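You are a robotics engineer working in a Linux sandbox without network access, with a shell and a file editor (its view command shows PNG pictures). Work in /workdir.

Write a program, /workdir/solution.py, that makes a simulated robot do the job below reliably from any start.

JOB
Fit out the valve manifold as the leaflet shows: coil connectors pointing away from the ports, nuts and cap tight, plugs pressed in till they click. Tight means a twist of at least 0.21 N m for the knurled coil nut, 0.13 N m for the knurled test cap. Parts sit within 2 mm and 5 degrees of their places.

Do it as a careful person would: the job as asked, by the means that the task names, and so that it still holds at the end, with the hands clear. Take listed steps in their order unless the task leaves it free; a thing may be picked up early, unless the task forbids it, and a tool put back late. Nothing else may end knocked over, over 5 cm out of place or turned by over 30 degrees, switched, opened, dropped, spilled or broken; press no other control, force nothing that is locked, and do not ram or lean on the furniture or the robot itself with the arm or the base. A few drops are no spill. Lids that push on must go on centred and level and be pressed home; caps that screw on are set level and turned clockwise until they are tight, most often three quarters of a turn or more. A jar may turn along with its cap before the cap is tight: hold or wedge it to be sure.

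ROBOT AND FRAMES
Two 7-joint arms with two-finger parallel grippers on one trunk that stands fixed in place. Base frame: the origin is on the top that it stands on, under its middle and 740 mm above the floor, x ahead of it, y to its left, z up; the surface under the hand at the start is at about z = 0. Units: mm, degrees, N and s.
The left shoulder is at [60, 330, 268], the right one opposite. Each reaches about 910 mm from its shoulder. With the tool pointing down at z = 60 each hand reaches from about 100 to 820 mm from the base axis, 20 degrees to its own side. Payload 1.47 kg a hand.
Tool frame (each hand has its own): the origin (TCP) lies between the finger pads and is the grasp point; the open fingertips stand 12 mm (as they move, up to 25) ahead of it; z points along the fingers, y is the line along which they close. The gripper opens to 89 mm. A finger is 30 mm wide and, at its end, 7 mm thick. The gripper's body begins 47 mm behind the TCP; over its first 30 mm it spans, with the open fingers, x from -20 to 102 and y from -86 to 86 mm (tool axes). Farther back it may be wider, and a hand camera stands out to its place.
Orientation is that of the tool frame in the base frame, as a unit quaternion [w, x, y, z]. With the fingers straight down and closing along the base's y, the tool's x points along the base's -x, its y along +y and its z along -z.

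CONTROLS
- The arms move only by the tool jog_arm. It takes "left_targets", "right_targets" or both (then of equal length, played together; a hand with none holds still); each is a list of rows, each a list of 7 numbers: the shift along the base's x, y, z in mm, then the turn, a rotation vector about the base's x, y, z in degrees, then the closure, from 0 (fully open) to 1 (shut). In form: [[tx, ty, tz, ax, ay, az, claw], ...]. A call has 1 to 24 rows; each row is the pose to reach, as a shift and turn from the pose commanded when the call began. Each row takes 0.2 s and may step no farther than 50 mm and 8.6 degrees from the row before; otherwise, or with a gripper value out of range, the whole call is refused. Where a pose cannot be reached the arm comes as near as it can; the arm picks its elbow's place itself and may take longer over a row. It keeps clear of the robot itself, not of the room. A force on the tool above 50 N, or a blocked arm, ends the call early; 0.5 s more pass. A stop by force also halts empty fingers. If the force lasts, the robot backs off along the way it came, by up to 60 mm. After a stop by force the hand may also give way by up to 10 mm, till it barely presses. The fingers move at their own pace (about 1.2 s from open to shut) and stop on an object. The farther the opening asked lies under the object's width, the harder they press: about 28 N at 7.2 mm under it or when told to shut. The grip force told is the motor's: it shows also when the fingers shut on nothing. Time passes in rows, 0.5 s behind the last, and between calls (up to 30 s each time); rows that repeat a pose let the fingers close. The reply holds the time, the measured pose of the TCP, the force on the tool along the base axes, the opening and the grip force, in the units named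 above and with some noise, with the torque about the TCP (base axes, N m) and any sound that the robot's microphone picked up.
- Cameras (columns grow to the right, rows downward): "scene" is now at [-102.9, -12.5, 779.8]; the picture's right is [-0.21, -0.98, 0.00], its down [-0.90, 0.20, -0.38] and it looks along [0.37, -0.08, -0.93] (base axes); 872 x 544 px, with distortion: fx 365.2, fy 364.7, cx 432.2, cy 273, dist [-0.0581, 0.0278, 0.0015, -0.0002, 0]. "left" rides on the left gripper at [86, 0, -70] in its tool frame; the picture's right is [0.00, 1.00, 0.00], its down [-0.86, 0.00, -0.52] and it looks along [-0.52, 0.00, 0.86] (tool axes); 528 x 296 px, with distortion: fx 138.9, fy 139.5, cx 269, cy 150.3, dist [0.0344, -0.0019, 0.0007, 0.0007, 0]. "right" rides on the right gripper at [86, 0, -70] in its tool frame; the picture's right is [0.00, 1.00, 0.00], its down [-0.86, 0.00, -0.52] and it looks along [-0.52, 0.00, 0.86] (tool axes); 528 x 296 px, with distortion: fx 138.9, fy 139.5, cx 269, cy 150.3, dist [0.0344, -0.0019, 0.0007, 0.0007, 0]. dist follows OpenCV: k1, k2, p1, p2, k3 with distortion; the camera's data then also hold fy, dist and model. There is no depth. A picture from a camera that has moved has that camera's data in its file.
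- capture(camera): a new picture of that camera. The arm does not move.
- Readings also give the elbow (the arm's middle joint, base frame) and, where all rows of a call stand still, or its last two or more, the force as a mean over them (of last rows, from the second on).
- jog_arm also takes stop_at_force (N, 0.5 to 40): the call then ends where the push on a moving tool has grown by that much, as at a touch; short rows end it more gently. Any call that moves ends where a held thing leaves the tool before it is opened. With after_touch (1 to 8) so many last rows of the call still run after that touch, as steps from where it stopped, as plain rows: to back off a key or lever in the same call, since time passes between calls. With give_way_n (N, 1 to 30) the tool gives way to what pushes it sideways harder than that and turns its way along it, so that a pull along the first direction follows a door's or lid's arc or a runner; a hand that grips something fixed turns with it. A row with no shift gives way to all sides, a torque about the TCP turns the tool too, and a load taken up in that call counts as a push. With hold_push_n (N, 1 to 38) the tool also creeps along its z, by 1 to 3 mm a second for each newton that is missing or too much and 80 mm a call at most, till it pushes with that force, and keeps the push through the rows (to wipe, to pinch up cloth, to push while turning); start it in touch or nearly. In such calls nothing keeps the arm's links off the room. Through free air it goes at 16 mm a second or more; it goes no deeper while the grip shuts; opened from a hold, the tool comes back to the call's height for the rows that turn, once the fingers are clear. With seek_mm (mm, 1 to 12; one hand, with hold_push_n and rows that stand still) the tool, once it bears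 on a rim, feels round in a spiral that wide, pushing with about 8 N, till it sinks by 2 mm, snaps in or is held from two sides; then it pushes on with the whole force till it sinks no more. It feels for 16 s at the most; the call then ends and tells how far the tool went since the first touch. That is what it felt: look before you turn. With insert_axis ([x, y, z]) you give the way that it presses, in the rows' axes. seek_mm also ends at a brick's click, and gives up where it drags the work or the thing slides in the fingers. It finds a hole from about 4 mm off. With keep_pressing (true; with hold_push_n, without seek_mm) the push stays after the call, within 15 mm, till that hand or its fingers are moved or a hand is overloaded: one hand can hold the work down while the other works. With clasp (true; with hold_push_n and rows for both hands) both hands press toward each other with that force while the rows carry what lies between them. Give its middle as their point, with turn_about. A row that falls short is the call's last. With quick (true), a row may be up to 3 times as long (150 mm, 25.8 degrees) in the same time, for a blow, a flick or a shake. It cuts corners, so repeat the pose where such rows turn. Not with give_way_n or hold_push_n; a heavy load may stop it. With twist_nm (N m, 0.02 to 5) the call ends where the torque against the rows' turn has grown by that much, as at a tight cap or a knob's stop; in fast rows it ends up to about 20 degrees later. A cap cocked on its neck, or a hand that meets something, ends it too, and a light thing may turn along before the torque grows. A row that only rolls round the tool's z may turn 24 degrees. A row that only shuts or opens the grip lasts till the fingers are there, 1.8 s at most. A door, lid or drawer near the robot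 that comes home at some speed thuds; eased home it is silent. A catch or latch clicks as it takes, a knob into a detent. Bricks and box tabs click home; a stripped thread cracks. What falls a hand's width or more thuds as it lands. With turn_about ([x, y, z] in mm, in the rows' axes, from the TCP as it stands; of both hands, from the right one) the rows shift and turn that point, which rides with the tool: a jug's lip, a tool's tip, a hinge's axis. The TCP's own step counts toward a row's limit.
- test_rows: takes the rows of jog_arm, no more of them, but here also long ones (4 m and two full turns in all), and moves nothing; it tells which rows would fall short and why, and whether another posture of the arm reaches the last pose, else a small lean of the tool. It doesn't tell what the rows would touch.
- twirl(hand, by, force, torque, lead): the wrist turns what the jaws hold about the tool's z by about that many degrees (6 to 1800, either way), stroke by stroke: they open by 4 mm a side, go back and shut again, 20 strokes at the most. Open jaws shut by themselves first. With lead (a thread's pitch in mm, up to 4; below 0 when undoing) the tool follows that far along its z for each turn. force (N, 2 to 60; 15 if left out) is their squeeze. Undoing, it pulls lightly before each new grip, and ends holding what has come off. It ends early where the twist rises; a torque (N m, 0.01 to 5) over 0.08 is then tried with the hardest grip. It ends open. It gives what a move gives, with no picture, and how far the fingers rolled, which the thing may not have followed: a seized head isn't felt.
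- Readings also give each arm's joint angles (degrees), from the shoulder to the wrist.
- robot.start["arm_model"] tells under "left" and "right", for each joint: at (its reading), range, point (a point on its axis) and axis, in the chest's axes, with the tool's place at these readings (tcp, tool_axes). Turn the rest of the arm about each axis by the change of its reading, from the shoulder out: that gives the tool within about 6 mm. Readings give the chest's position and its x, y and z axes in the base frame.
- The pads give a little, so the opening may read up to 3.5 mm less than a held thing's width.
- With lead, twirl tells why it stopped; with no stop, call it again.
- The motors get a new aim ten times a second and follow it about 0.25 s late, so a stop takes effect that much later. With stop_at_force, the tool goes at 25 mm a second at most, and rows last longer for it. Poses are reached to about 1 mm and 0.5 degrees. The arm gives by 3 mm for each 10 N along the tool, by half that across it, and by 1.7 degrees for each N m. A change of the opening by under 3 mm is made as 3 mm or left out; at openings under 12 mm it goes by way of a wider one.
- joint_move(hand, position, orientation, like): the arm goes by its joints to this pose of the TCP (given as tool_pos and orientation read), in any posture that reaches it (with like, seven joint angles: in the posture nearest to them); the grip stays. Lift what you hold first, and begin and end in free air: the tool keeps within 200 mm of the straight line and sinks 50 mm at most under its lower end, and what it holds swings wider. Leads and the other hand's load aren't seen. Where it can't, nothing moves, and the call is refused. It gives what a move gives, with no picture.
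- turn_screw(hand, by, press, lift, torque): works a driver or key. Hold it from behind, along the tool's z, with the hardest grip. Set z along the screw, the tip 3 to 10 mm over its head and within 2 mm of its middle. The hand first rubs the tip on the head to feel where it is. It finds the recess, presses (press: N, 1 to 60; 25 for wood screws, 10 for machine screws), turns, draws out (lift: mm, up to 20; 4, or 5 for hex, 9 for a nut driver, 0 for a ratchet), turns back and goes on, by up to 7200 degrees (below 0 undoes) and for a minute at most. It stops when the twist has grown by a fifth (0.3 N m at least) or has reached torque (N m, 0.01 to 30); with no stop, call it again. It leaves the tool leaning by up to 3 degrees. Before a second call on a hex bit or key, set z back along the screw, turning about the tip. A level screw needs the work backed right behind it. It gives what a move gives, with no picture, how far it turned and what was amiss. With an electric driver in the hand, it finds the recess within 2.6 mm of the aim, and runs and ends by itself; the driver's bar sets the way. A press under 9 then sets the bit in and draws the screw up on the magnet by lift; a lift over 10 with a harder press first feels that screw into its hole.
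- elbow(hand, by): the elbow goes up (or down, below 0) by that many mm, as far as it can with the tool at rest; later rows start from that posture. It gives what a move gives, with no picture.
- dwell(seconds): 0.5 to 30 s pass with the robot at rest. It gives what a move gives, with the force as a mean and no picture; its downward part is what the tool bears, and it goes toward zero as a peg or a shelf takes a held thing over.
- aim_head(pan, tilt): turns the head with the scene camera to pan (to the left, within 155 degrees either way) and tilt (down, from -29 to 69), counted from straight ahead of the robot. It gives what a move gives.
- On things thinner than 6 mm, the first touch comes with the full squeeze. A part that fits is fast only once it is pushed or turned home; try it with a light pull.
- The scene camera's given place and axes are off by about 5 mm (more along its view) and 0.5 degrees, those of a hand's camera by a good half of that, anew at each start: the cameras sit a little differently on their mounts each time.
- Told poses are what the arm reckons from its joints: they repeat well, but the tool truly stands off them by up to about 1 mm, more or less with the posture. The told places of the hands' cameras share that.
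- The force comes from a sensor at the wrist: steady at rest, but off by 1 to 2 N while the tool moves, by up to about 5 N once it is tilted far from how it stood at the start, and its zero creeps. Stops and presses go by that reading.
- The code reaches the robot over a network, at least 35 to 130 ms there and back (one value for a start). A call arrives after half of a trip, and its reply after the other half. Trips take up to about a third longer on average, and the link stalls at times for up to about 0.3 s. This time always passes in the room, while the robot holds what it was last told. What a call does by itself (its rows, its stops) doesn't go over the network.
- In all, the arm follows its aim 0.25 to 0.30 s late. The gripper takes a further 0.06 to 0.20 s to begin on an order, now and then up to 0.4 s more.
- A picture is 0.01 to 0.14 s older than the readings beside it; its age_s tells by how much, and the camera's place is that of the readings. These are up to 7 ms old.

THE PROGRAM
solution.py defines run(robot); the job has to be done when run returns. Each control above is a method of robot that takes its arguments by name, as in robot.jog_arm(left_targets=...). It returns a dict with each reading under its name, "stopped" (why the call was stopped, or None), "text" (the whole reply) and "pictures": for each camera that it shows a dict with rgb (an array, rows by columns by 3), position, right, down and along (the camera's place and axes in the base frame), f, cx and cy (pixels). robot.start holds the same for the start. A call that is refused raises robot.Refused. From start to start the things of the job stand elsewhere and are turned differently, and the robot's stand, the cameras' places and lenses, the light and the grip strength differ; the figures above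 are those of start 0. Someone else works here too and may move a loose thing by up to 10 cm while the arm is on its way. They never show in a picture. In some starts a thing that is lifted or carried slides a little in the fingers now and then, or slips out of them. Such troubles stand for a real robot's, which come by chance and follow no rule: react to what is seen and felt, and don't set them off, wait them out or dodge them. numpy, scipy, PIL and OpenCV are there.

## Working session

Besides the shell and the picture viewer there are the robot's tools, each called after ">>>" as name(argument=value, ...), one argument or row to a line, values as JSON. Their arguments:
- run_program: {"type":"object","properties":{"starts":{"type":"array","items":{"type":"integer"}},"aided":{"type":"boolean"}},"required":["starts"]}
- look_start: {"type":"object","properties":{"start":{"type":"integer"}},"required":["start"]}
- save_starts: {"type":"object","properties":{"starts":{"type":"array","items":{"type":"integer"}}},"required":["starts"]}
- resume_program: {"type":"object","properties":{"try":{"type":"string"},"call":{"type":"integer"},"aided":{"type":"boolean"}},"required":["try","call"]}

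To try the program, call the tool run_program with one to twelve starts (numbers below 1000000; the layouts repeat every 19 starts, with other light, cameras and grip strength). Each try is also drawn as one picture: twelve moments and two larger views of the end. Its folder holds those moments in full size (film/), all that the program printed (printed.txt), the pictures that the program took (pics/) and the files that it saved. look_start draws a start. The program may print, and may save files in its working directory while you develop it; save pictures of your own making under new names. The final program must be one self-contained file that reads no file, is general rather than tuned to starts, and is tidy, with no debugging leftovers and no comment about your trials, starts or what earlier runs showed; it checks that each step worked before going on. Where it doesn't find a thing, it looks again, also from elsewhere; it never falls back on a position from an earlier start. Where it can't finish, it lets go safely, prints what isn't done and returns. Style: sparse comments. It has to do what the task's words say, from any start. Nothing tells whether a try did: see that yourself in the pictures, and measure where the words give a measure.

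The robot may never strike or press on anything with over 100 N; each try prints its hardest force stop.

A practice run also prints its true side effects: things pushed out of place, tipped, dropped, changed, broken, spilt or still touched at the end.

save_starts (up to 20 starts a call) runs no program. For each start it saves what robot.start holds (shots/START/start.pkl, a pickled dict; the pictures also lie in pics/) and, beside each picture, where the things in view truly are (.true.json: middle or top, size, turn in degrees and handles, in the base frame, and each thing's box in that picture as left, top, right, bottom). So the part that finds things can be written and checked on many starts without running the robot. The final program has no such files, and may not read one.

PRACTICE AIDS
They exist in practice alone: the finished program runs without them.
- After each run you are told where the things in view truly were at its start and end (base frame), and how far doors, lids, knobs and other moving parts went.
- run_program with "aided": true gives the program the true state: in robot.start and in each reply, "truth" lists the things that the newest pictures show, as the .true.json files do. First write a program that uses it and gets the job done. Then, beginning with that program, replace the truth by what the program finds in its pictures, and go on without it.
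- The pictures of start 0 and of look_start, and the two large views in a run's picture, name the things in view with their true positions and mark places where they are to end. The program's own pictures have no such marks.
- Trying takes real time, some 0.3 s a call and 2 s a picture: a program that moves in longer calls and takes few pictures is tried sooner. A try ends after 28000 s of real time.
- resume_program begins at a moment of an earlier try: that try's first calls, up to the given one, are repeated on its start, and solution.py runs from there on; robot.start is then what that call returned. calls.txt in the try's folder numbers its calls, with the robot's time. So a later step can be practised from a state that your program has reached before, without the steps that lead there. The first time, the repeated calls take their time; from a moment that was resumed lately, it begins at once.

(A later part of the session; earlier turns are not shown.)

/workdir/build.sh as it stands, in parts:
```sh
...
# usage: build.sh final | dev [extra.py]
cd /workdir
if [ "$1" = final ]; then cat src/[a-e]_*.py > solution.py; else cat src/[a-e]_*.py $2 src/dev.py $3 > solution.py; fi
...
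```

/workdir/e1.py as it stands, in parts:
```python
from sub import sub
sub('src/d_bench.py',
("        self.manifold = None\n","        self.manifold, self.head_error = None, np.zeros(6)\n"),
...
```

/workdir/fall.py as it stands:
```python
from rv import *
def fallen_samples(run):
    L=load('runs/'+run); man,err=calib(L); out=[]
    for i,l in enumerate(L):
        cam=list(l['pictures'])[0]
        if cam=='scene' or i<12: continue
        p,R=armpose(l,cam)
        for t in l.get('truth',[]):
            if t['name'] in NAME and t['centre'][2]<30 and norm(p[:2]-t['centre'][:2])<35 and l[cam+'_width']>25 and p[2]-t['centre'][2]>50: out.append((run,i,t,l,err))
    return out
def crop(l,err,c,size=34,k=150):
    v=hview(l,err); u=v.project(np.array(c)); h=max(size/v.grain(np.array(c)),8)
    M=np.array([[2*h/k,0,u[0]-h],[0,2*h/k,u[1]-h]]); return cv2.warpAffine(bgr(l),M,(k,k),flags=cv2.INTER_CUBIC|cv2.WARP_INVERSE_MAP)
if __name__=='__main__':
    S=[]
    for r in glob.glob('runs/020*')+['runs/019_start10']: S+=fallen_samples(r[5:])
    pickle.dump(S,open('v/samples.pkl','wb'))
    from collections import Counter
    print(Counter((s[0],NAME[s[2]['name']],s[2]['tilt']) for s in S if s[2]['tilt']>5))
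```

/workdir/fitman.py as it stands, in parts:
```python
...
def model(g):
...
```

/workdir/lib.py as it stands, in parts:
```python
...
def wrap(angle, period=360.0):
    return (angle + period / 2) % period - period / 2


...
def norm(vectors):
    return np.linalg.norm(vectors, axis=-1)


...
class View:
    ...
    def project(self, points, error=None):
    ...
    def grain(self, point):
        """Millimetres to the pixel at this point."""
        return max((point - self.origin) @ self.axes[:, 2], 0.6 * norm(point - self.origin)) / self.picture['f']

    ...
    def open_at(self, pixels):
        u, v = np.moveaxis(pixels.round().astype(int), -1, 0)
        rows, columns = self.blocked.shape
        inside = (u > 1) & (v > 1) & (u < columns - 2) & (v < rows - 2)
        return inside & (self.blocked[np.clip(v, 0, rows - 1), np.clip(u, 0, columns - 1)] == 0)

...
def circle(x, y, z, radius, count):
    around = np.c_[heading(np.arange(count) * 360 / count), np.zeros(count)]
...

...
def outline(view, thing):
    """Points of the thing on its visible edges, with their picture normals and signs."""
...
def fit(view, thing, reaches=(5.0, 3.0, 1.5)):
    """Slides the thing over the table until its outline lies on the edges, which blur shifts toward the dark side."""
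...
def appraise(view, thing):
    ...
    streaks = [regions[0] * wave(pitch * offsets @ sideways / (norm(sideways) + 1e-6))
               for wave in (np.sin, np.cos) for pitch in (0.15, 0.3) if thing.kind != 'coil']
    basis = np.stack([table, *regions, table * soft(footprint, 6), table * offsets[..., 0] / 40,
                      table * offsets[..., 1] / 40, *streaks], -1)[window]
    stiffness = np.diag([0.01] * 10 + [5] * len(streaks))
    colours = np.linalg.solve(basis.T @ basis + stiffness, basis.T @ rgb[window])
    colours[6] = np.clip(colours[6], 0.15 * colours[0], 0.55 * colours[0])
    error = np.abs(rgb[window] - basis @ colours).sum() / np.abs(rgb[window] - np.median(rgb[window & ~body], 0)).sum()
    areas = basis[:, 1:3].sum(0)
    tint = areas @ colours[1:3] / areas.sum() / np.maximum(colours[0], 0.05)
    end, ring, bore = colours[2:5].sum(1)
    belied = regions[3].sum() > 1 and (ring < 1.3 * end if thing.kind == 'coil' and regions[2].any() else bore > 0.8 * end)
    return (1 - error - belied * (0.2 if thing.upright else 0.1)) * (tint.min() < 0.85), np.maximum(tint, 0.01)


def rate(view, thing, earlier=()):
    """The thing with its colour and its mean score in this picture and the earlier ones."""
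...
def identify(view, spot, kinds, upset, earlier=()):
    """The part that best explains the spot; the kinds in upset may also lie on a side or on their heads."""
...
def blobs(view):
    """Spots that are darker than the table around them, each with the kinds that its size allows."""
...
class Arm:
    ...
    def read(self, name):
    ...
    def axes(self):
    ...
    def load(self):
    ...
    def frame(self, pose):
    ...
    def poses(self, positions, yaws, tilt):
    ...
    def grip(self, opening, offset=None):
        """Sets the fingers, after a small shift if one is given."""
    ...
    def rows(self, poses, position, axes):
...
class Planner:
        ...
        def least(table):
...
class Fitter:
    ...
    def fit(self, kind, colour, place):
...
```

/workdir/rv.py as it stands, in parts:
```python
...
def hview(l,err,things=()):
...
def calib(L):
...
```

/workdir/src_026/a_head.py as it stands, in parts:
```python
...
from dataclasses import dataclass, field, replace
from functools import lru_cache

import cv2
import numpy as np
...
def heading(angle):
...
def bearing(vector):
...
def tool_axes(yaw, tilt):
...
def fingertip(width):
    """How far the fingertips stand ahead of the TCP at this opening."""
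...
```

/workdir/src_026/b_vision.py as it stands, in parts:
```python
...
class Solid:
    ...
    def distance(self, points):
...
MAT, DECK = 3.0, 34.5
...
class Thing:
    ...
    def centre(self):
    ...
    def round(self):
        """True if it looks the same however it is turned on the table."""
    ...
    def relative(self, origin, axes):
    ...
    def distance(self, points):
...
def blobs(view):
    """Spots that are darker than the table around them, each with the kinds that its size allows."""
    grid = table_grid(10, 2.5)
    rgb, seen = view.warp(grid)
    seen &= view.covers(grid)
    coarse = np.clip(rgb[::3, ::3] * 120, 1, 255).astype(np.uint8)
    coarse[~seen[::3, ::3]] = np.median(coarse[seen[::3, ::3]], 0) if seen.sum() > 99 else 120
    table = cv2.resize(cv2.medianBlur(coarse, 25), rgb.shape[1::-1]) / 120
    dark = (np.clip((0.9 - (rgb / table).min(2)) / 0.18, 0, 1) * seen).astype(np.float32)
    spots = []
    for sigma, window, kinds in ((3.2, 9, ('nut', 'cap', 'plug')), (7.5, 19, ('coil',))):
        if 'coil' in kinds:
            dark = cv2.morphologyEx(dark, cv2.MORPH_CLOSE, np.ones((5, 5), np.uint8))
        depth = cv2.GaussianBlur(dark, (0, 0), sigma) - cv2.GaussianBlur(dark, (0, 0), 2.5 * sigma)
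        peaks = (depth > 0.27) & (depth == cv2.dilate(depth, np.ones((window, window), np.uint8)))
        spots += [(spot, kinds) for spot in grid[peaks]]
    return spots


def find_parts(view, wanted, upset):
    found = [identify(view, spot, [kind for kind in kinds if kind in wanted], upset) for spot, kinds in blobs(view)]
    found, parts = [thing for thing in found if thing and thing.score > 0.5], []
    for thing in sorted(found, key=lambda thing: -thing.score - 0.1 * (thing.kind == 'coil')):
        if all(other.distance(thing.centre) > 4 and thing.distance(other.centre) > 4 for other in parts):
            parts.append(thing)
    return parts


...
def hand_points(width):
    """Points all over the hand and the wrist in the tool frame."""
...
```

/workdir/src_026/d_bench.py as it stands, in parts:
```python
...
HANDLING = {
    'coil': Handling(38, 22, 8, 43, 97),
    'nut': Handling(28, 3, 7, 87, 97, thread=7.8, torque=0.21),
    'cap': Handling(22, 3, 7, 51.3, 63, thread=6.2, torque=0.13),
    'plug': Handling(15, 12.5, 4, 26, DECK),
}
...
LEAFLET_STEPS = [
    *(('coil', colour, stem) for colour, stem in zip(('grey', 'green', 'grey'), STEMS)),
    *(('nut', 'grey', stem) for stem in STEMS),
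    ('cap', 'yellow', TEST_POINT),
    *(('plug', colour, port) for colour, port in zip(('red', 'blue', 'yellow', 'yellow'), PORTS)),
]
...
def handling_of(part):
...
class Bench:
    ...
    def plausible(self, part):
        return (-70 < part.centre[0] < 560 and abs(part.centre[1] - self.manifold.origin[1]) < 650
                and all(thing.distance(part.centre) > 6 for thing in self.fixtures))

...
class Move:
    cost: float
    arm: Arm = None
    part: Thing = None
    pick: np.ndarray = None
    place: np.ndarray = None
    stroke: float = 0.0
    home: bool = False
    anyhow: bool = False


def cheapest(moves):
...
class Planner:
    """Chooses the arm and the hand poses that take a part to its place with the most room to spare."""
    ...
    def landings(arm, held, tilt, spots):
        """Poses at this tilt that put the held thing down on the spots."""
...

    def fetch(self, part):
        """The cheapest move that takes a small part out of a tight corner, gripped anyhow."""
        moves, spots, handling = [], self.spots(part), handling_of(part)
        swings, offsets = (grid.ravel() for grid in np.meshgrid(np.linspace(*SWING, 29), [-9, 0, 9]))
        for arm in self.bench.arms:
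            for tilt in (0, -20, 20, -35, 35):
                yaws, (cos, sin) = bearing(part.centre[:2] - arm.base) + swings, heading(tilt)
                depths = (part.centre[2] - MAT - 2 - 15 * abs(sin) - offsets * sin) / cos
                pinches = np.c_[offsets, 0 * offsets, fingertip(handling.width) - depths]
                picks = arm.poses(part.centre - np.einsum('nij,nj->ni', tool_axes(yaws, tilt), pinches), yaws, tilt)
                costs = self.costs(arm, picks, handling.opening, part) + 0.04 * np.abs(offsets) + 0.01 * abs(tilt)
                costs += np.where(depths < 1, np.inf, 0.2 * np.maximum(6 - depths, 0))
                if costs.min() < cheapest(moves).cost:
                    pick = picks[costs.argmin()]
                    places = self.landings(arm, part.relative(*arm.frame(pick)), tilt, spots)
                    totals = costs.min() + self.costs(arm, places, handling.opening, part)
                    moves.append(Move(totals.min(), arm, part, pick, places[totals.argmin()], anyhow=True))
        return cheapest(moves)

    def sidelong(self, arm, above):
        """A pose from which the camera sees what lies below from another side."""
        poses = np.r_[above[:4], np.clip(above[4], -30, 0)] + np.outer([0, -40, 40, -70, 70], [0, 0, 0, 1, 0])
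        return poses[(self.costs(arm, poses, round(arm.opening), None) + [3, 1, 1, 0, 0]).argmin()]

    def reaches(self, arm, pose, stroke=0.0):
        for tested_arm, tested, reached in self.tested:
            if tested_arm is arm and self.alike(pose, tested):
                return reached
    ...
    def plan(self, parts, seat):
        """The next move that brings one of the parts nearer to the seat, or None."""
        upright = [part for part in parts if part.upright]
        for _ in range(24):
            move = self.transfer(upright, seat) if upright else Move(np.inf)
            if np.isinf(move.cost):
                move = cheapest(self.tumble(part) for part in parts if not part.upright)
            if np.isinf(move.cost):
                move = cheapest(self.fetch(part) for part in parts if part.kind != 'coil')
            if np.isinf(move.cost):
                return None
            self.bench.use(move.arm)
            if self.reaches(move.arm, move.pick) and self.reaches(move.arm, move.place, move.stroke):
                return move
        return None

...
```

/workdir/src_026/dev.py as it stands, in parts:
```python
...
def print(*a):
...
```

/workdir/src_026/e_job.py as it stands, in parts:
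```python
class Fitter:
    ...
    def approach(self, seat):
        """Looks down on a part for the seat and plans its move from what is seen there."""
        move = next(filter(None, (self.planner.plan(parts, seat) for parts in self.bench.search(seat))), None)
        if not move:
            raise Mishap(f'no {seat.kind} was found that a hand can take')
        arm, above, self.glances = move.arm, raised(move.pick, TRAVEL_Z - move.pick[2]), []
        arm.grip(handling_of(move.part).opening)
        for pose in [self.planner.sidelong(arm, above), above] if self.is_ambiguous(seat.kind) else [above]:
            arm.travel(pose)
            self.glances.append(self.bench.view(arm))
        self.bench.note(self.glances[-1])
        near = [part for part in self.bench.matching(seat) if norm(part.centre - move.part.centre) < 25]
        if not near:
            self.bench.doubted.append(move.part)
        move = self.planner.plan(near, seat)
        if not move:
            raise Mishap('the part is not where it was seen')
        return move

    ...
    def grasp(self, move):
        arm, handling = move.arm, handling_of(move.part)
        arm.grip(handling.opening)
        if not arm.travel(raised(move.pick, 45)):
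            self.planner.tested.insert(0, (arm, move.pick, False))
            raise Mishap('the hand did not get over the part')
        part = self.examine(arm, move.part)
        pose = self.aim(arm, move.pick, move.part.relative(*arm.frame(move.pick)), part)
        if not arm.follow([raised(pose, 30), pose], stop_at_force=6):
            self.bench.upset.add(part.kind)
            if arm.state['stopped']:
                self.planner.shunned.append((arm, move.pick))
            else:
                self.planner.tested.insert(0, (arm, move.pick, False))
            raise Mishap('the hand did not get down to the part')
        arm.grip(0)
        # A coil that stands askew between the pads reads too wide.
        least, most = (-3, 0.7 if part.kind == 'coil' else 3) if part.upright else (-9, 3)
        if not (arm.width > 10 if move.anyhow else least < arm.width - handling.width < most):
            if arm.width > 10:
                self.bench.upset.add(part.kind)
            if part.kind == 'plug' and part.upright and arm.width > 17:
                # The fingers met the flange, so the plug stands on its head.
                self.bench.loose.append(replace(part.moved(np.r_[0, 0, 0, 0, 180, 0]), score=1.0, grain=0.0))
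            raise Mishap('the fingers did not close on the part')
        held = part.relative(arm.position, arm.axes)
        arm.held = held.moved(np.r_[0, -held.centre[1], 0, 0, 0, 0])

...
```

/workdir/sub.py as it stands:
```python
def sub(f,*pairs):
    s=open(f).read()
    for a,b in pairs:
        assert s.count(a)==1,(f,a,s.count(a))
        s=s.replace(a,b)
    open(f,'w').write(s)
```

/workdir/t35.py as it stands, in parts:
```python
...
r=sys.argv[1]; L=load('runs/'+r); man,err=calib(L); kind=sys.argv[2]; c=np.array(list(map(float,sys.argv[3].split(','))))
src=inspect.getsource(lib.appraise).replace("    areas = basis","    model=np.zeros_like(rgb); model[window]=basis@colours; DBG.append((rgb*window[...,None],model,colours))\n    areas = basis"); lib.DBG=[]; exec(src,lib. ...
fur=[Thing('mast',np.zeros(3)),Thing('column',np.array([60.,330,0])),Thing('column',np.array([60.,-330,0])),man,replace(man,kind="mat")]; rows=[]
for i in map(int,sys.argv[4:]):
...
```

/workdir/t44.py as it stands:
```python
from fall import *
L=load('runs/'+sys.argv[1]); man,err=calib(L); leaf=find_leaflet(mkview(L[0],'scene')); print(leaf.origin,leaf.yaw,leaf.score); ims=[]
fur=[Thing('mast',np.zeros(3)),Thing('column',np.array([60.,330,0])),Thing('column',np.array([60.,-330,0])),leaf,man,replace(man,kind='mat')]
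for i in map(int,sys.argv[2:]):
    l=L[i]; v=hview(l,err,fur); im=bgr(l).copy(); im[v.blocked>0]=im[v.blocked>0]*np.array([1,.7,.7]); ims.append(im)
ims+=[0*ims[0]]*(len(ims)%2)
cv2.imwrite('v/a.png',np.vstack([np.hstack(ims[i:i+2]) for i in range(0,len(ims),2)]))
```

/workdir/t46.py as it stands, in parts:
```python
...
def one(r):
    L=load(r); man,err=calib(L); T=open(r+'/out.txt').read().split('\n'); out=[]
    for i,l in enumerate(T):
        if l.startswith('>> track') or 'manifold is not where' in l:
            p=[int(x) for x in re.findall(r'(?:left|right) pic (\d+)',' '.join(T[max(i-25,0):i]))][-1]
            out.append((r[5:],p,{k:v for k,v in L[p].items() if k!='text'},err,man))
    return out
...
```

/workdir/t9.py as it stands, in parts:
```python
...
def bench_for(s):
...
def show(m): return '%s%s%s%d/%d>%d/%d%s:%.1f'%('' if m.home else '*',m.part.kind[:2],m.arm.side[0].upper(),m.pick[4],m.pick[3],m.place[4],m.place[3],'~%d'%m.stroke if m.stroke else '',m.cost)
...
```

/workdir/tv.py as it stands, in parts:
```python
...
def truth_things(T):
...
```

```bash
cd /workdir && cp -r src src_027 && cat > /tmp/e.py <<'EOF'
import sys; sys.path.insert(0,'/workdir')
from sub import sub
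import re
s=open('src/d_bench.py').read()
old=s[s.index("    def fetch(self, part):"):s.index("    def sidelong(self")]
new='''    def fetch(self, part):
        """The cheapest move that takes a part out of a tight corner, gripped anyhow."""
        moves, spots, width = [], self.spots(part), handling_of(part).width
        ways = [(np.arange(0, 360, 10), width, width + 16, [0])]
        if part.kind == 'coil':
            ways = [(bearing(axis) + np.array([-90, 90]), width, width + 12, [0, 10, 20, 28])
                    for axis, width in zip(part.axes.T, (38, 38, 44)) if abs(axis[2]) < 0.5]
        for arm, (yaws, width, opening, rises), tilt in product(self.bench.arms, ways, (0, -20, 20, -35, 35, -50, 50)):
            yaws, offsets, rises = (grid.ravel() for grid in np.meshgrid(yaws, [-10, 0, 10], rises))
            axes, (cos, sin) = tool_axes(yaws, tilt), heading(tilt)
            depths = (part.centre[2] - MAT - 2 - rises - 15 * abs(sin) - offsets * sin) / cos
            pinches = np.c_[offsets, 0 * offsets, fingertip(width) - depths]
            picks = arm.poses(part.centre - np.einsum('nij,nj->ni', axes, pinches), yaws, tilt)
            costs = self.costs(arm, picks, opening, part) + 0.04 * np.abs(offsets) + 0.01 * abs(tilt)
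            if part.kind == 'coil':
                fingers = picks[:, None, :3] + hand_points(width + 3) @ axes.transpose(0, 2, 1)
                costs[part.distance(fingers).min(1) < 0.5] = np.inf
                depths += 15
            costs += np.where(depths < 1, np.inf, 0.2 * np.maximum(6 - depths, 0))
            if costs.min() < cheapest(moves).cost:
                pick = picks[costs.argmin()]
                places = self.landings(arm, part.relative(*arm.frame(pick)), tilt, spots)
                totals = costs.min() + self.costs(arm, places, opening, part)
                moves.append(Move(totals.min(), arm, part, pick, places[totals.argmin()], opening=opening))
        return cheapest(moves)

'''
sub('src/d_bench.py',(old,new),("    anyhow: bool = False\n","    opening: float = 0.0  # given only where the part is gripped anyhow\n"),
 ("cheapest(self.fetch(part) for part in parts if part.kind != 'coil')","cheapest(map(self.fetch, parts))"),
 ("return (-70 < part.centre[0] < 560","return (-95 < part.centre[0] < 560"))
sub('src/a_head.py',("from functools import lru_cache\n","from functools import lru_cache\nfrom itertools import product\n"))
sub('src/e_job.py',("        arm.grip(handling_of(move.part).opening)\n","        arm.grip(move.opening or handling_of(move.part).opening)\n"),
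 ("        arm.grip(handling.opening)\n","        arm.grip(move.opening or handling.opening)\n"),("if move.anyhow else","if move.opening else"))
sub('src/b_vision.py',('''    dark = (np.clip((0.9 - (rgb / table).min(2)) / 0.18, 0, 1) * seen).astype(np.float32)
    spots = []
    for sigma, window, kinds in ((3.2, 9, ('nut', 'cap', 'plug')), (7.5, 19, ('coil',))):
        if 'coil' in kinds:
            dark = cv2.morphologyEx(dark, cv2.MORPH_CLOSE, np.ones((5, 5), np.uint8))
        depth''','''    darker = np.clip((0.9 - (rgb / table).min(2)) / 0.18, 0, 1) * seen
    coloured = np.clip((np.ptp(rgb / table, axis=2) - 0.12) / 0.12, 0, 1)
    spots = []
    for dark, sigma, window, kinds in ((darker * (1 - coloured), 3.2, 9, ('nut',)), (darker * coloured, 3.2, 9, ('cap', 'plug')),
                                       (cv2.morphologyEx(darker, cv2.MORPH_CLOSE, np.ones((5, 5))), 7.5, 19, ('coil',))):
        depth'''),("Spots that are darker than the table around them, each with the kinds that its size allows.","Spots that are darker than the table around them, each with the kinds that its size and colour allow."))
EOF
python /tmp/e.py; ./build.sh final; cat > t54.py <<'EOF'
from t53 import *
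def two(r):
    kind,tag,near,d,xy,s,p=r; b=bench_for(s); P=Planner(b); t0=time.time()
    k={'coil':2,'nut':4,'cap':6,'plug':8}[kind]
    b.filled=[Thing(k,np.r_[xy,HANDLING[k].seat],colour=c) for k,c,xy in LEAFLET_STEPS[:k]]; b.loose=[p]
    m=P.fetch(p)
    return '%s %s %s %d %s up%s: %s %.0fs'%(kind,tag,near,d,xy,np.round(p.axes[2]).astype(int),show(m)+' z%.0f'%m.pick[2] if np.isfinite(m.cost) else 'FAIL',time.time()-t0)
if __name__=='__main__':
    print('\n'.join(mp.Pool(2).map(two,pickle.load(open('v/hard.pkl','rb')),1)))
EOF
time python t54.py
```

```text
1502 solution.py
coil FAIL column 36 [5, -415] up[0 1 0]: *coR50/73>50/149:4.9 z32 1s
coil FAIL manifold 4 [232, -49] up[ 0  0 -1]: *coR20/158>20/180:1.6 z61 4s
coil FAIL mast 65 [131, -5] up[1 0 0]: *coR-20/121>-20/180:0.3 z43 5s
coil FAIL manifold 27 [183, 98] up[ 0  0 -1]: FAIL 4s
coil FAIL column 27 [108, -251] up[0 1 0]: *coR-35/242>-35/180:3.5 z43 3s
coil FAIL manifold 23 [288, 408] up[-1  0  0]: *coL0/234>0/180:0.0 z28 2s
coil FAIL manifold 27 [250, 422] up[-1  0  0]: *coL-20/261>-20/180:0.2 z60 3s
coil FAIL column 31 [66, 235] up[0 1 0]: *coL-35/121>-35/180:2.7 z43 2s
coil FAIL column 39 [-29, 394] up[ 0  0 -1]: FAIL 1s
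coil FAIL mast 33 [62, 53] up[1 0 0]: *coL50/71>50/180:1.3 z32 3s
coil FAIL mast 43 [91, 13] up[ 0 -1  0]: *coR50/232>50/180:1.0 z32 5s
coil FAIL column 40 [115, -420] up[0 1 0]: *coR-35/123>-35/180:2.1 z43 1s
coil FAIL manifold 27 [183, 237] up[1 0 0]: *coR20/269>20/180:1.2 z53 3s
coil FAIL manifold 26 [189, 359] up[ 0 -1  0]: FAIL 2s
coil FAIL column 35 [-24, -390] up[0 1 0]: FAIL 1s
coil FAIL leaflet 40 [454, 304] up[ 0  0 -1]: *coL20/174>20/180:0.2 z53 2s
coil FAIL manifold 11 [288, 144] up[ 0  0 -1]: FAIL 4s
nut F mast 17 [47, -46] up[-1  0  0]: *nuR-20/38>-20/180:2.2 z33 6s
nut FAIL column 17 [-11, -372] up[ 0  0 -1]: FAIL 2s
nut FAIL manifold 17 [337, 34] up[ 0  0 -1]: FAIL 8s
nut F manifold 56 [322, -251] up[-1  0  0]: *nuL0/175>0/180:0.0 z30 7s
nut FAIL mast 18 [60, -30] up[ 0  0 -1]: FAIL 5s
nut F mast 58 [101, 34] up[-1  0  0]: *nuL-35/261>-35/180:0.8 z34 7s
nut F column 31 [6, 410] up[-1  0  0]: *nuL-35/175>-35/180:1.5 z34 2s
nut FAIL manifold 16 [194, 313] up[0 0 1]: FAIL 5s
nut F column 101 [11, -171] up[-1  0  0]: *nuR-20/221>-20/180:0.6 z33 4s
nut FAIL mast 15 [57, 29] up[0 0 1]: FAIL 5s
nut F column 22 [34, 247] up[-1  0  0]: *nuL-35/167>-35/180:2.3 z34 3s
nut F manifold 15 [259, 140] up[-1  0  0]: *nuL0/135>0/180:0.4 z30 8s
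nut F manifold 17 [288, 138] up[ 0  0 -1]: *nuL0/141>0/180:0.4 z30 8s
nut FAIL mast 15 [29, -57] up[ 0  0 -1]: FAIL 5s
plug FAIL mast 16 [48, -45] up[-1  0  0]: FAIL 5s
plug FAIL column 14 [-10, -369] up[ 0  0 -1]: FAIL 2s
plug F manifold 14 [334, 34] up[ 0  0 -1]: *plL-20/225>-20/180:1.6 z34 9s
plug FAIL mast 13 [61, -11] up[-1  0  0]: FAIL 6s
plug FAIL mast 15 [57, -29] up[ 0  0 -1]: FAIL 6s
plug F mast 57 [99, 36] up[-1  0  0]: *plL-35/261>-35/180:1.1 z34 7s
plug F column 16 [103, -399] up[-1  0  0]: *plR-35/178>-35/180:2.2 z34 2s
plug F column 29 [8, 409] up[-1  0  0]: *plL-35/176>-35/180:1.8 z34 2s
plug FAIL manifold 16 [194, 340] up[-1  0  0]: FAIL 5s
plug F column 99 [11, -174] up[-1  0  0]: *plR-20/212>-20/180:0.9 z34 4s
plug FAIL column 17 [-10, -372] up[ 0  0 -1]: FAIL 2s
plug F manifold 15 [262, 140] up[-1  0  0]: *plL0/134>0/180:0.9 z30 9s
plug F manifold 14 [288, 141] up[ 0  0 -1]: *plL0/131>0/180:0.9 z30 9s
plug F mast 15 [39, -50] up[-1  0  0]: *plR-20/36>-20/180:2.9 z34 6s
real	1m40.116s
user	3m8.604s
sys	0m4.879s
```

```bash
cd /workdir && for s in 48 46 39; do echo "== $s"; awk '/slipped out/{n=NR} {a[NR]=$0} END{for(i=n;i<n+60;i++) print a[i]}' runs/027_start$s/out.txt | grep -E "loose|MISHAP|capture|truth|test" | sed -E 's/ (yell|red|blue|greynu)[a-z~]*\([-0-9,]*\)[0-9.]*//g; s/rel \[[^]]*\]//' | cut -c1-130 | head -26; done
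```

```text
== 48
>> MISHAP the part slipped out of the fingers
#77 capture right pic 23
   loose greyco(425,330)0.81 greeco~(94,80)0.78
#80 test l every row is in reach
#81 test l every row is in reach
#85 capture left pic 24
   truth solenoid coil [94.0, 72.0, 19.0]  yaw -87.0 tilt 90 [0.0, 38.0]
#88 capture left pic 25
   truth solenoid coil [94.0, 72.0, 19.0]  yaw -87.0 tilt 90 [0.0, 38.0]
   loose greyco(425,330)0.81 greeco~(95,80)0.75
>> MISHAP the part is not where it was seen
#91 capture left pic 26
   truth solenoid coil [94.0, 72.0, 19.0]  yaw -87.0 tilt 90 [0.0, 38.0]
   loose greyco(425,330)0.81 greeco~(95,80)0.75
#92 capture right pic 27
   loose greyco(425,330)0.81 greeco~(95,80)0.75
#97 capture left pic 28
   truth solenoid coil [94.0, 72.0, 19.0]  yaw -87.0 tilt 90 [0.0, 38.0]
#100 capture left pic 29
   truth solenoid coil [94.0, 72.0, 19.0]  yaw -87.0 tilt 90 [0.0, 38.0]
   loose greyco(425,330)0.81 greeco~(95,80)0.75
>> MISHAP the part is not where it was seen
#102 capture left pic 30
   truth solenoid coil [94.0, 72.0, 19.0]  yaw -87.0 tilt 90 [0.0, 38.0]
   loose greyco(425,330)0.81 greeco~(95,80)0.75
#106 capture left pic 31
== 46
>> MISHAP the part slipped out of the fingers
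#294 capture left pic 74
   loose greyco~(343,34)0.80
#296 test r every row is in reach
#297 test r every row is in reach
#300 capture right pic 75
   truth solenoid coil [340.0, 27.0, 19.0]  yaw -124.0 tilt 90 [0.0, 38.0]
#302 capture right pic 76
   truth solenoid coil [340.0, 27.0, 19.0]  yaw -124.0 tilt 90 [0.0, 38.0]
   loose greyco~(344,34)0.81
#304 test l every row is in reach
#307 capture left pic 77
   truth solenoid coil [340.0, 27.0, 19.0]  yaw -124.0 tilt 90 [0.0, 38.0]
>> MISHAP the part lies otherwise than it seemed
#309 capture left pic 78
   truth solenoid coil [340.0, 27.0, 19.0]  yaw -124.0 tilt 90 [0.0, 38.0]
   loose greyco~(344,35)0.84
#312 capture scene pic 79
   loose greyco~(344,35)0.84
#314 capture right pic 80
   loose greyco~(344,35)0.84
#316 capture right pic 81
   truth knurled coil nut [309.0, -474.0, 8.0]  yaw 26.0 tilt 0 [0.0, 16.0]
   loose greyco~(344,35)0.84
#318 capture right pic 82
   loose greyco~(344,35)0.84
== 39
>> MISHAP the part slipped out of the fingers
#157 capture left pic 36
   loose
#158 capture right pic 37
   loose greyco(160,-349)0.55
#160 test r right: row 23, 24 (row 23: meet the robot's body; short by 16.0; no clear posture reaches the last pose from here; it 
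#162 test r right: row 19, 20 (row 19: meet the robot's body; short by 17.0; no clear posture reaches the last pose from here; it 
#163 test r right: row 19, 20 (row 19: meet the robot's body; short by 14.0; no clear posture reaches the last pose from here; it 
#164 test r right: row 21, 22 (row 21: meet the robot's body; short by 10.0; no clear posture reaches the last pose from here; it 
#165 test r right: row 19, 20 (row 19: meet the robot's body; short by 18.0; no clear posture reaches the last pose from here; it 
#166 test l left: row 18, 19, 23, 24 (row 18: the arm is stretched; short by 47.0 mm and 1.0 degrees; no clear posture reaches the
#167 test l left: row 19, 20, 23, 24 (row 19: the arm is stretched; short by 40.0 mm and 3.0 degrees; no clear posture reaches the
#169 capture scene pic 38
   loose
#171 capture right pic 39
   loose greyco~(169,-347)0.60
#172 test r every row is in reach
#173 test r every row is in reach
#177 capture right pic 40
   truth solenoid coil [167.0, -357.0, 22.0]  yaw -140.0 tilt 0 [0.0, 44.0]
#179 capture right pic 41
   truth solenoid coil [167.0, -357.0, 22.0]  yaw -140.0 tilt 0 [0.0, 44.0]
   loose
>> MISHAP the part is not where it was seen
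#180 capture right pic 42
   truth solenoid coil [167.0, -357.0, 22.0]  yaw -140.0 tilt 0 [0.0, 44.0]
```

```bash
cd /workdir && time python t33.py 6 2>&1 | cut -c1-260
```

```text
any coil {'false': 6} [51 51 58 67]
any nut {'false': 43} [50 51 58 73]
any plug {'false': 5} [50 51 53 58]
far cap {'ok': 28, 'kind': 1} [75 77 80 85]
far coil {'ok': 22, 'yaw': 2, 'miss': 3} [73 79 83 86]
far nut {'ok': 40, 'miss': 2} [79 82 85 87]
far plug {'ok': 41, 'kind': 8} [64 65 73 79]
near cap {'ok': 23, 'kind': 1} [57 62 76 81] 022_start2:12kind
near coil {'ok': 86, 'yaw': 8, 'kind': 3} [69 76 80 83] 020_start17:20yaw 020_start2:12yaw 020_start0:21yaw 020_start14:12yaw 022_start4:12kind 022_start12:15yaw 022_start12:16yaw 022_start13:15kind 022_start13:16kind 022_start2:12yaw 022_start14:12yaw
near nut {'ok': 36} [81 81 84 86]
near plug {'ok': 55} [60 68 73 80]
scene cap {'ok': 21, 'miss': 3} [73 74 79 81]
scene coil {'ok': 57, 'yaw': 5, 'miss': 5, 'kind': 2} [69 75 80 83]
scene nut {'ok': 68, 'miss': 1} [61 79 82 86]
scene plug {'ok': 80, 'kind': 3} [55 66 74 81]
real	2m37.378s
user	5m1.557s
sys	0m3.366s
```

```bash
cd /workdir && python t44.py 027_start39 37 39 40 41
```

```text
[518.55 -65.91   0.  ] -3.0 0.57703185
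```

View /workdir/v/a.png

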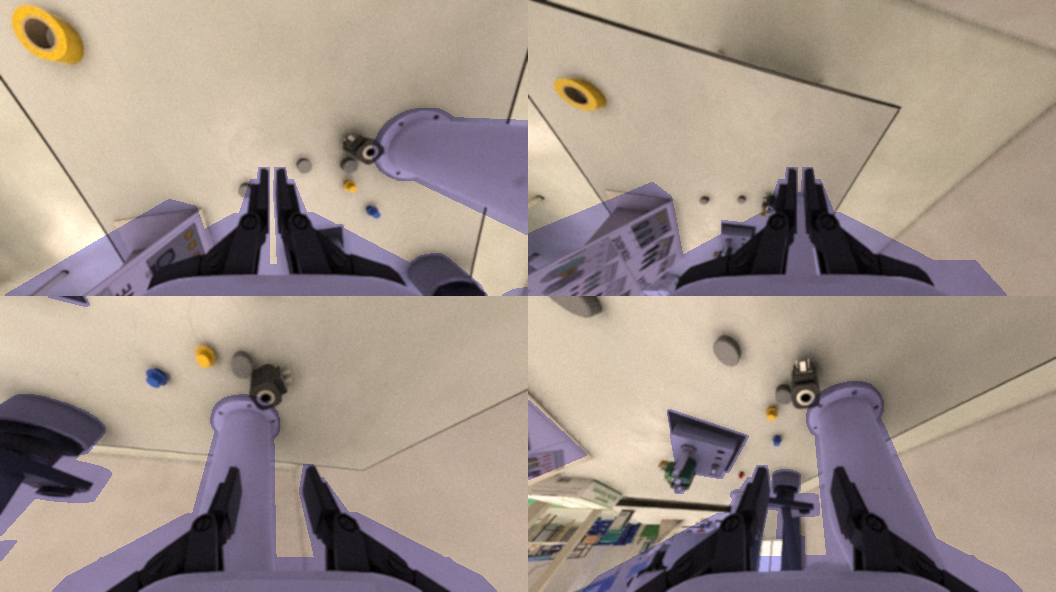

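```bash
cd /workdir && cat > t55.py <<'EOF'
from fall import *
import inspect
r=sys.argv[1]; L=load('runs/'+r); man,err=calib(L); c=np.array(list(map(float,sys.argv[2].split(','))))
src=inspect.getsource(lib.appraise).replace("    areas = basis","    model=np.zeros_like(rgb); model[window]=basis@colours; DBG.append((rgb*window[...,None],model,colours))\n    areas = basis"); lib.DBG=[]; exec(src,lib.__dict__)
fur=[Thing('mast',np.zeros(3)),Thing('column',np.array([60.,330,0])),Thing('column',np.array([60.,-330,0])),man,replace(man,kind="mat")]; rows=[]
for i in map(int,sys.argv[3:]):
    l=L[i]; v=hview(l,err,fur); sp=[(s,k) for s,k in blobs(v) if norm(s[:2]-c[:2])<70]; print(i,[(s[:2].tolist(),k) for s,k in sp])
    g=identify(v,c,['coil'],{'coil'}); print('  at truth',g and (round(g.score,2),g.centre,g.axes[2],g.yaw))
    for s,k in sp:
        h=identify(v,s,k,{'coil'}); print('  blob',h and (h.kind,round(h.score,2),h.centre,h.axes[2],h.yaw))
    if not g: continue
    lib.DBG.clear(); rate(v,g); ims=[crop(l,err,g.centre,60,200)]
    u=v.project(g.centre); h=max(60/v.grain(g.centre),8); M=np.array([[2*h/200,0,u[0]-h],[0,2*h/200,u[1]-h]]); b=cv2.warpAffine(v.blocked,M,(200,200),flags=cv2.WARP_INVERSE_MAP); im=ims[0].copy(); im[b>0]=im[b>0]*np.array([1,.7,.7])
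    for q in (v.project(outline(v,g)[0])-u+h)*100/h: cv2.circle(im,tuple(q.round().astype(int).tolist()),0,(0,0,255),-1)
    ims.append(im)
    for im in (lib.DBG[-1][:2] if lib.DBG else [np.zeros((9,9,3))]*2): ims.append(cv2.resize(np.clip(170*np.maximum(im,0)**.6,0,255).astype(np.uint8)[...,::-1],(200,200),interpolation=cv2.INTER_CUBIC))
    rows.append(np.hstack(ims))
cv2.imwrite('v/a.png',np.vstack(rows))
EOF
python t55.py 027_start39 160,-351,22 37 40 41; grep -m3 -A1 "capture right pic 4[01]" runs/027_start39/out.txt | cut -c1-200; grep -A3 "capture right pic 41" runs/027_start39/out.txt | cut -c1-300
```

```text
37 [([140.0, -370.0], ('nut',)), ([180.0, -382.5], ('nut',)), ([180.0, -297.5], ('nut',)), ([165.0, -355.0], ('coil',))]
  at truth (0.55, array([ 160.5 , -349.27,   22.  ]), array([0., 0., 1.]), np.float64(7.596836782764818))
  blob None
  blob None
  blob None
  blob ('coil', 0.55, array([ 160.54, -349.28,   22.  ]), array([0., 0., 1.]), np.float64(7.533835682525395))
40 [([140.0, -370.0], ('nut',)), ([175.0, -377.5], ('nut',)), ([180.0, -315.0], ('nut',)), ([165.0, -352.5], ('coil',))]
  at truth (0.74, array([ 161.02, -350.08,   22.  ]), array([0., 0., 1.]), np.float64(-50.05795359902479))
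  blob ('nut', 0.33, array([ 141.26, -365.1 ,    8.  ]), array([0., 0., 1.]), np.float64(0.0))
  blob None
  blob ('nut', 0.59, array([ 177.04, -315.54,    8.  ]), array([0., 0., 1.]), np.float64(0.0))
  blob ('coil', 0.74, array([ 161.08, -350.05,   22.  ]), array([0., 0., 1.]), np.float64(-44.361472291863315))
41 [([137.5, -372.5], ('nut',)), ([170.0, -387.5], ('nut',)), ([177.5, -315.0], ('nut',)), ([160.0, -360.0], ('coil',))]
  at truth (0.49, array([ 160.77, -350.66,   22.  ]), array([0., 0., 1.]), np.float64(47.73323661944721))
  blob None
  blob ('nut', 0.39, array([ 167.25, -383.29,    8.  ]), array([0., 0., 1.]), np.float64(0.0))
  blob ('nut', 0.56, array([ 177.34, -315.07,    8.  ]), array([0., 0., 1.]), np.float64(0.0))
  blob ('coil', 0.5, array([ 160.76, -350.63,   22.  ]), array([0., 0., 1.]), np.float64(50.90997466166828))
#177 capture right pic 40
   truth solenoid coil [167.0, -357.0, 22.0] rel [  -6.    -3.7 -152.1] yaw -140.0 tilt 0 [0.0, 44.0]
--
#179 capture right pic 41
   truth solenoid coil [167.0, -357.0, 22.0] rel [  -6.8   -3.4 -153.5] yaw -140.0 tilt 0 [0.0, 44.0]
#179 capture right pic 41
   truth solenoid coil [167.0, -357.0, 22.0] rel [  -6.8   -3.4 -153.5] yaw -140.0 tilt 0 [0.0, 44.0]
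   loose redpl(151,46)0.77 bluepl(134,-203)0.71 greynu(387,-302)0.85 yellca(360,85)0.80 yellca(338,131)0.59 greynu(261,-331)0.85 yellpl(178,-272)0.72 greynu(177,-315)0.56
>> MISHAP the part is not where it was seen
```

View /workdir/v/a.png

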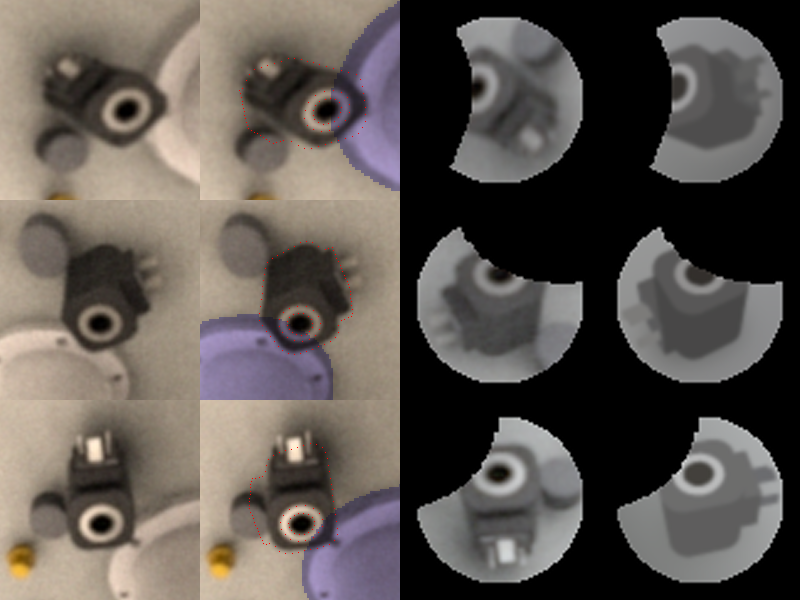

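```bash
cd /workdir && awk '/^def fit\(/,/^def appraise/' src/b_vision.py | tail -n +13
```

```text
        result = least_squares(misfit, np.zeros(len(moves) + 1), loss='cauchy', f_scale=max(reach / 4, 0.8), max_nfev=8)
        thing = thing.moved(result.x[1:] @ moves)
    return thing


def colour_name(tint):
    red, green, blue = tint / max(tint)
    leads = {'red': red - green - 0.3, 'yellow': min(red, green) - blue - 0.2,
             'blue': blue - max(red, green) - 0.16, 'green': green - max(red, blue) - 0.08}
    return next((name for name, lead in leads.items() if lead > 0), 'grey')


def faces(view, thing):
    """The thing's faces in painting order, each with a label: 1 side, 2 end, 3 ring or floor, 4 bore, 5 pins, 6 socket."""
    eye, layers = thing.to_own(view.origin), []
    for solid in sorted(SHAPES[thing.kind], key=lambda solid: -solid.distance(eye)):
        vertices = solid.vertices()
        layers.append((vertices, 1))
        if not solid.low < eye[2] < solid.high:
            layers.append((np.split(vertices, 2)[int(eye[2] > solid.high)], 2))
    if thing.kind == 'coil':
        pins = [(pin.vertices(), 5) for pin in PINS]
        layers = layers + [(Solid(27, 0, 0, 13, 0, 10, 37).vertices(), 6), *pins] if eye[0] > 27 else pins + layers
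        if max(-eye[2], eye[2] - 44) > 0.2 * norm(eye):
            layers += [(circle(0, 0, 44, 11.7, 20)[0], 3)] * int(eye[2] > 0) + [(circle(0, 0, 44 * (eye[2] > 0), 7.2, 16)[0], 4)]
    elif thing.kind in ('nut', 'cap') and -eye[2] > 0.15 * norm(eye):
        floor = circle(0, 0, 11, 6.7, 16)[0]
        floor += (eye - floor) * 11 / (11 - eye[2])
        layers += [(circle(0, 0, 0, 6.7, 16)[0], 4), (floor / np.maximum(norm(floor) / 6, 1)[:, None], 3)]
    return [(thing.to_world(points), label) for points, label in layers]


def appraise(view, thing):
```

```bash
cd /workdir && cat > t56.py <<'EOF'
# true-pose model view for coil cases run:pic
from fall import *
import inspect
src=inspect.getsource(lib.appraise).replace("    areas = basis","    model=np.zeros_like(rgb); model[window]=basis@colours; DBG.append((rgb*window[...,None],model,colours))\n    areas = basis"); lib.DBG=[]; exec(src,lib.__dict__)
rows=[]
for a in sys.argv[1:]:
    r,i=a.split(':'); i=int(i); L=load('runs/'+r); man,err=calib(L)
    fur=[Thing('mast',np.zeros(3)),Thing('column',np.array([60.,330,0])),Thing('column',np.array([60.,-330,0])),man,replace(man,kind="mat")]
    l=L[i]; v=hview(l,err,fur)
    for t in truth_things(l['truth']):
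        if t.kind!='coil' or t.origin[2]>10 or v.grain(t.centre)>2 or not v.open_at(v.project(t.centre)): continue
        g=identify(v,t.centre,['coil'],()); 
        if g and abs(wrap(g.yaw-t.yaw))<20: continue
        lib.DBG.clear(); h=rate(v,fit(v,t)); print(a,'true %.2f'%h.score,'found',g and ('%.2f'%g.score,round(wrap(g.yaw-t.yaw))),np.round(lib.DBG[-1][2][:7].mean(1),2))
        ims=[crop(l,err,t.centre,60,160)]
        for im in lib.DBG[-1][:2]: ims.append(cv2.resize(np.clip(170*np.maximum(im,0)**.6,0,255).astype(np.uint8)[...,::-1],(160,160),interpolation=cv2.INTER_CUBIC))
        rows.append(np.hstack(ims))
rows+=[0*rows[0]]*(len(rows)%2)
cv2.imwrite('v/a.png',np.vstack([np.hstack(rows[i:i+2]) for i in range(0,len(rows),2)]))
EOF
python t56.py 027_start39:37 027_start39:41 020_start17:20 020_start2:12 020_start0:21 020_start14:12 022_start12:15 022_start2:12 022_start14:12
```

```text
027_start39:37 true 0.54 found ('0.55', 57) [0.67 0.23 0.35 0.91 0.14 0.58 0.25]
027_start39:41 true 0.48 found ('0.49', 99) [0.76 0.25 0.43 1.17 0.2  1.09 0.35]
020_start17:20 true 0.79 found ('0.80', 178) [1.   0.36 0.5  1.5  0.19 1.44 0.15]
020_start2:12 true 0.80 found ('0.81', 90) [1.03 0.44 0.59 1.13 0.09 1.   0.15]Traceback (most recent call last):
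  File "/workdir/t56.py", line 14, in <module>
    lib.DBG.clear(); h=rate(v,fit(v,t)); print(a,'true %.2f'%h.score,'found',g and ('%.2f'%g.score,round(wrap(g.yaw-t.yaw))),np.round(lib.DBG[-1][2][:7].mean(1),2))
                                                                                                                                      ~~~~~~~^^^^
IndexError: list index out of range
```

View /workdir/v/a.png

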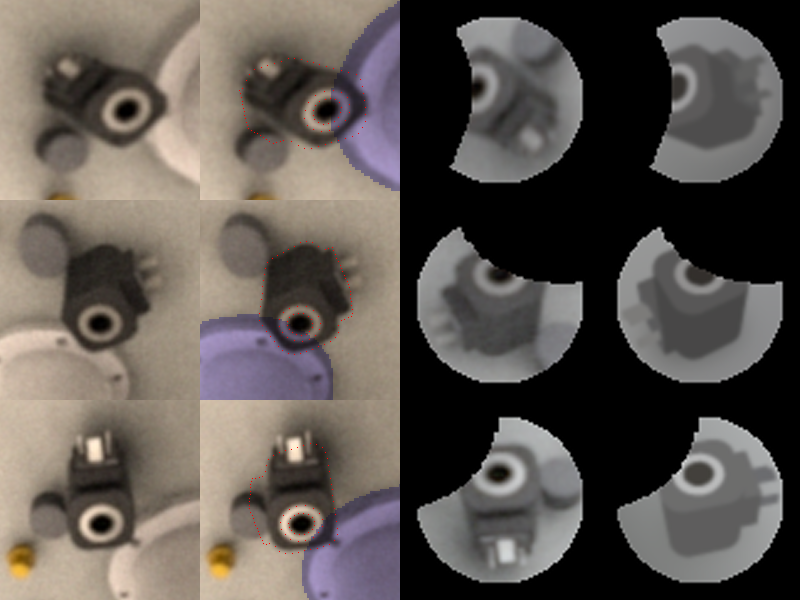

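```bash
cd /workdir && python - <<'EOF'
from sub import sub
sub('src/b_vision.py',("""    found, parts = [thing for thing in found if thing and thing.score > 0.5], []
""","""    least = {'coil': 0.42} if 'coil' in upset else {}
    found, parts = [thing for thing in found if thing and thing.score > least.get(thing.kind, 0.5)], []
"""))
EOF
grep -h -E "seek_mm" runs/02[3-7]_*/out.txt | wc -l; grep -E -B3 -A3 "stopped in.*(above|over|limit|50)" runs/02[3-7]_*/out.txt | grep -v "as much as" | sed -E 's/ q \[[^]]*\]//' | cut -c1-260 | head -40; grep -h -o -E "stopped[^;]*" runs/02[3-7]_*/out.txt | sed -E 's/[0-9]+//g; s/left|right//' | sort | uniq -c
```

```text
161
runs/025_start30/out.txt-#387 jog l t932 [234.7, 10.3, 87.2] yaw 174.4 tilt 0.2 F [-0.4, 0.4, 0.1] Mz 0.0 w 14.8    
runs/025_start30/out.txt->> touch [0.6 1.1 6.2]
runs/025_start30/out.txt:#389 jog l t937 [235.7, 11.8, 61.8] yaw 174.4 tilt -0.6 F [-0.08, 2.7, 6.54] Mz -0.01 w 14.8 {'hold_push_n': 9, 'seek_mm': 4, 'insert_axis': [0, 0, -1]} snap stopped in row 3 (left hand): the force on the tool passed its limit at 57 N 
runs/025_start30/out.txt->> in [ 1.2  1.  -2.6] snap
runs/025_start30/out.txt-#390 jog l t938 [235.9, 11.8, 62.0] yaw 174.4 tilt -0.6 F [-0.45, 1.69, 2.38] Mz -0.01 w 17.6    
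runs/025_start30/out.txt-#391 jog l t940 [235.6, 11.5, 174.4] yaw 174.5 tilt -0.5 F [-0.58, 0.67, 0.85] Mz -0.01 w 17.6    
--
runs/026_start24/out.txt-#101 jog l t207 [292.1, 111.5, 139.8] yaw -83.8 tilt 0.2 F [0.3, 0.3, 0.1] Mz 0.0 w 27.6    
runs/026_start24/out.txt->> touch [ 0.2 -0.2  9.3]
runs/026_start24/out.txt:#103 jog l t212 [291.1, 114.2, 122.3] yaw -83.4 tilt -0.1 F [-0.98, 0.97, 7.25] Mz 0.03 w 27.6 {'hold_push_n': 9, 'seek_mm': 4, 'insert_axis': [0, 0, -1]}  stopped in row 3 (left hand): the force on the tool passed its limit at 50 N (t
runs/026_start24/out.txt-#104 jog l t213 [291.1, 114.3, 122.2] yaw -83.2 tilt -0.1 F [-0.13, 4.45, 3.97] Mz 0.02 w 27.6    
runs/026_start24/out.txt-#105 jog l t218 [291.5, 110.1, 121.9] yaw 106.7 tilt 0.0 F [2.1, -5.4, -2.3] Mz 0.03 w 27.6    
runs/026_start24/out.txt-#106 jog l t220 [291.5, 110.1, 121.9] yaw 106.6 tilt 0.0 F [4.01, -7.53, -7.79] Mz 0.03 w 27.6    
    152 stopped in row  ( hand): it sank and bears again, or is held from two sides
      1 stopped in row  ( hand): the arm was blocked (forearm on something outside)
      1 stopped in row  ( hand): the arm was blocked (hand on something outside)
    510 stopped in row  ( hand): the force on the tool changed by as much as was asked
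      2 stopped in row  ( hand): the force on the tool passed its limit at  N (the readings are from  
     22 stopped in row  ( hand): the held thing left the tool
    293 stopped in row  ( hand): the torque grew by the amount asked
```

```bash
cd /workdir && grep -E -B4 -A3 "was blocked" runs/02[3-7]_*/out.txt | grep -v "loose" | sed -E 's/ q \[[^]]*\]//; s/runs\///; s/\/out.txt//' | cut -c1-210; grep -h -E "seek_mm" runs/02[5-7]_*/out.txt | awk '{print $2,$3}' | wc -l; grep -h -B1 -E "seek_mm" runs/02[5-7]_*/out.txt | grep touch | sed 's/[][]/ /g' | awk '{print sqrt($3*$3+$4*$4), $5}' | sort -k2 -n | awk '{printf "%.1f/%.0f ", $1,$2}'
```

```text
024_start9-#365 jog l t840 [372.3, -196.4, 72.8] yaw 120.9 tilt 52.0 F [0.3, -0.1, -1.6] Mz 0.0 w 36.7    
024_start9-#366 capture left pic 64
024_start9-   truth knurled test cap [379.0, -213.0, 11.0] rel [  6.7 -16.6 -61.8] yaw -149.0 tilt 90 [-4.0, 27.0]
024_start9->> hover cap yellow 0.77 [ 378.9 -211.6   11. ] up=[-1.  0.  0.] yaw -239 [-1.  -0.3  0. ]
024_start9:#367 jog l t843 [371.0, -196.8, 40.5] yaw 120.7 tilt 52.4 F [0.6, -0.3, -1.7] Mz -0.02 w 36.7 {'stop_at_force': 6}  stopped in row 3 (left hand): the arm was blocked (hand on something outside); the 
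024_start9->> MISHAP the hand did not get down to the part
024_start9-#368 jog l t845 [370.8, -197.3, 174.5] yaw 120.7 tilt 52.4 F [0.4, -0.15, -1.49] Mz -0.02 w 36.7    
024_start9-#369 capture left pic 65
--
027_start42-#293 jog l t654 [261.4, -195.0, 71.7] yaw 89.6 tilt 59.9 F [0.0, 0.5, 0.4] Mz 0.01 w 43.9    
027_start42-#294 capture left pic 57
027_start42-   truth knurled coil nut [262.0, -208.0, 8.0] rel [  0.6 -13.  -63.7] yaw -42.0 tilt 180 [0.0, 16.0]
027_start42->> hover nut grey 0.83 [ 262.1 -208.8    8. ] up=[-0.  0. -1.] yaw 0 [1.2 0.3 0. ]
027_start42:#295 jog l t656 [256.1, -200.2, 68.8] yaw 88.4 tilt 60.8 F [0.1, 0.3, 0.4] Mz -0.02 w 43.9 {'stop_at_force': 6}  stopped in row 2 (left hand): the arm was blocked (forearm on something outside); the
027_start42->> MISHAP the hand did not get down to the part
027_start42-#296 jog l t658 [255.5, -200.2, 174.5] yaw 88.4 tilt 60.8 F [-0.03, 0.55, 0.68] Mz -0.01 w 43.9    
027_start42-#297 capture left pic 58
113
1.3/6 1.3/7 0.4/7 0.4/7 0.6/7 0.5/7 0.5/7 1.6/8 0.9/8 0.3/8 0.6/8 0.6/8 0.1/8 0.4/8 0.5/8 0.5/8 0.8/8 0.8/8 0.9/8 0.4/8 0.6/8 0.8/8 1.3/8 0.4/8 0.6/8 0.8/8 0.6/8 0.8/8 0.2/8 0.3/8 0.5/8 0.1/8 0.2/8 1.0/8 0.6/8 0.7/8 1.0/8 1.1/8 0.9/9 1.2/9 0.7/9 0.9/9 1.2/9 0.6/9 1.4/9 0.7/9 0.8/9 1.5/9 0.8/9 1.0/9 0.3/9 0.9/9 1.4/9 0.4/9 0.8/9 0.2/10 0.2/10 0.4/10 0.7/10 1.1/10 1.5/10 0.4/10 0.4/10 1.3/10 0.4/10 0.9/10 1.2/10 1.6/10 0.2/10 1.3/10 0.4/11 0.6/11 1.2/11 0.5/11 0.5/11 0.3/11 1.4/12 1.3/12 0.7/12 0.6/13 0.4/14 1.3/25 0.6/36 0.0/41 0.1/42 0.7/42 0.7/42 0.9/42 0.4/42 0.6/42 1.0/42 0.2/52 0.6/52 0.4/52 0.1/53 0.6/53 0.4/53 0.8/53 0.5/53 0.4/54 0.2/54 0.6/54 0.1/54 0.3/54 0.9/54 1.3/54 0.5/54 0.3/54 1.0/54 0.5/55 0.9/55 0.1/60 0.4/61 
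```

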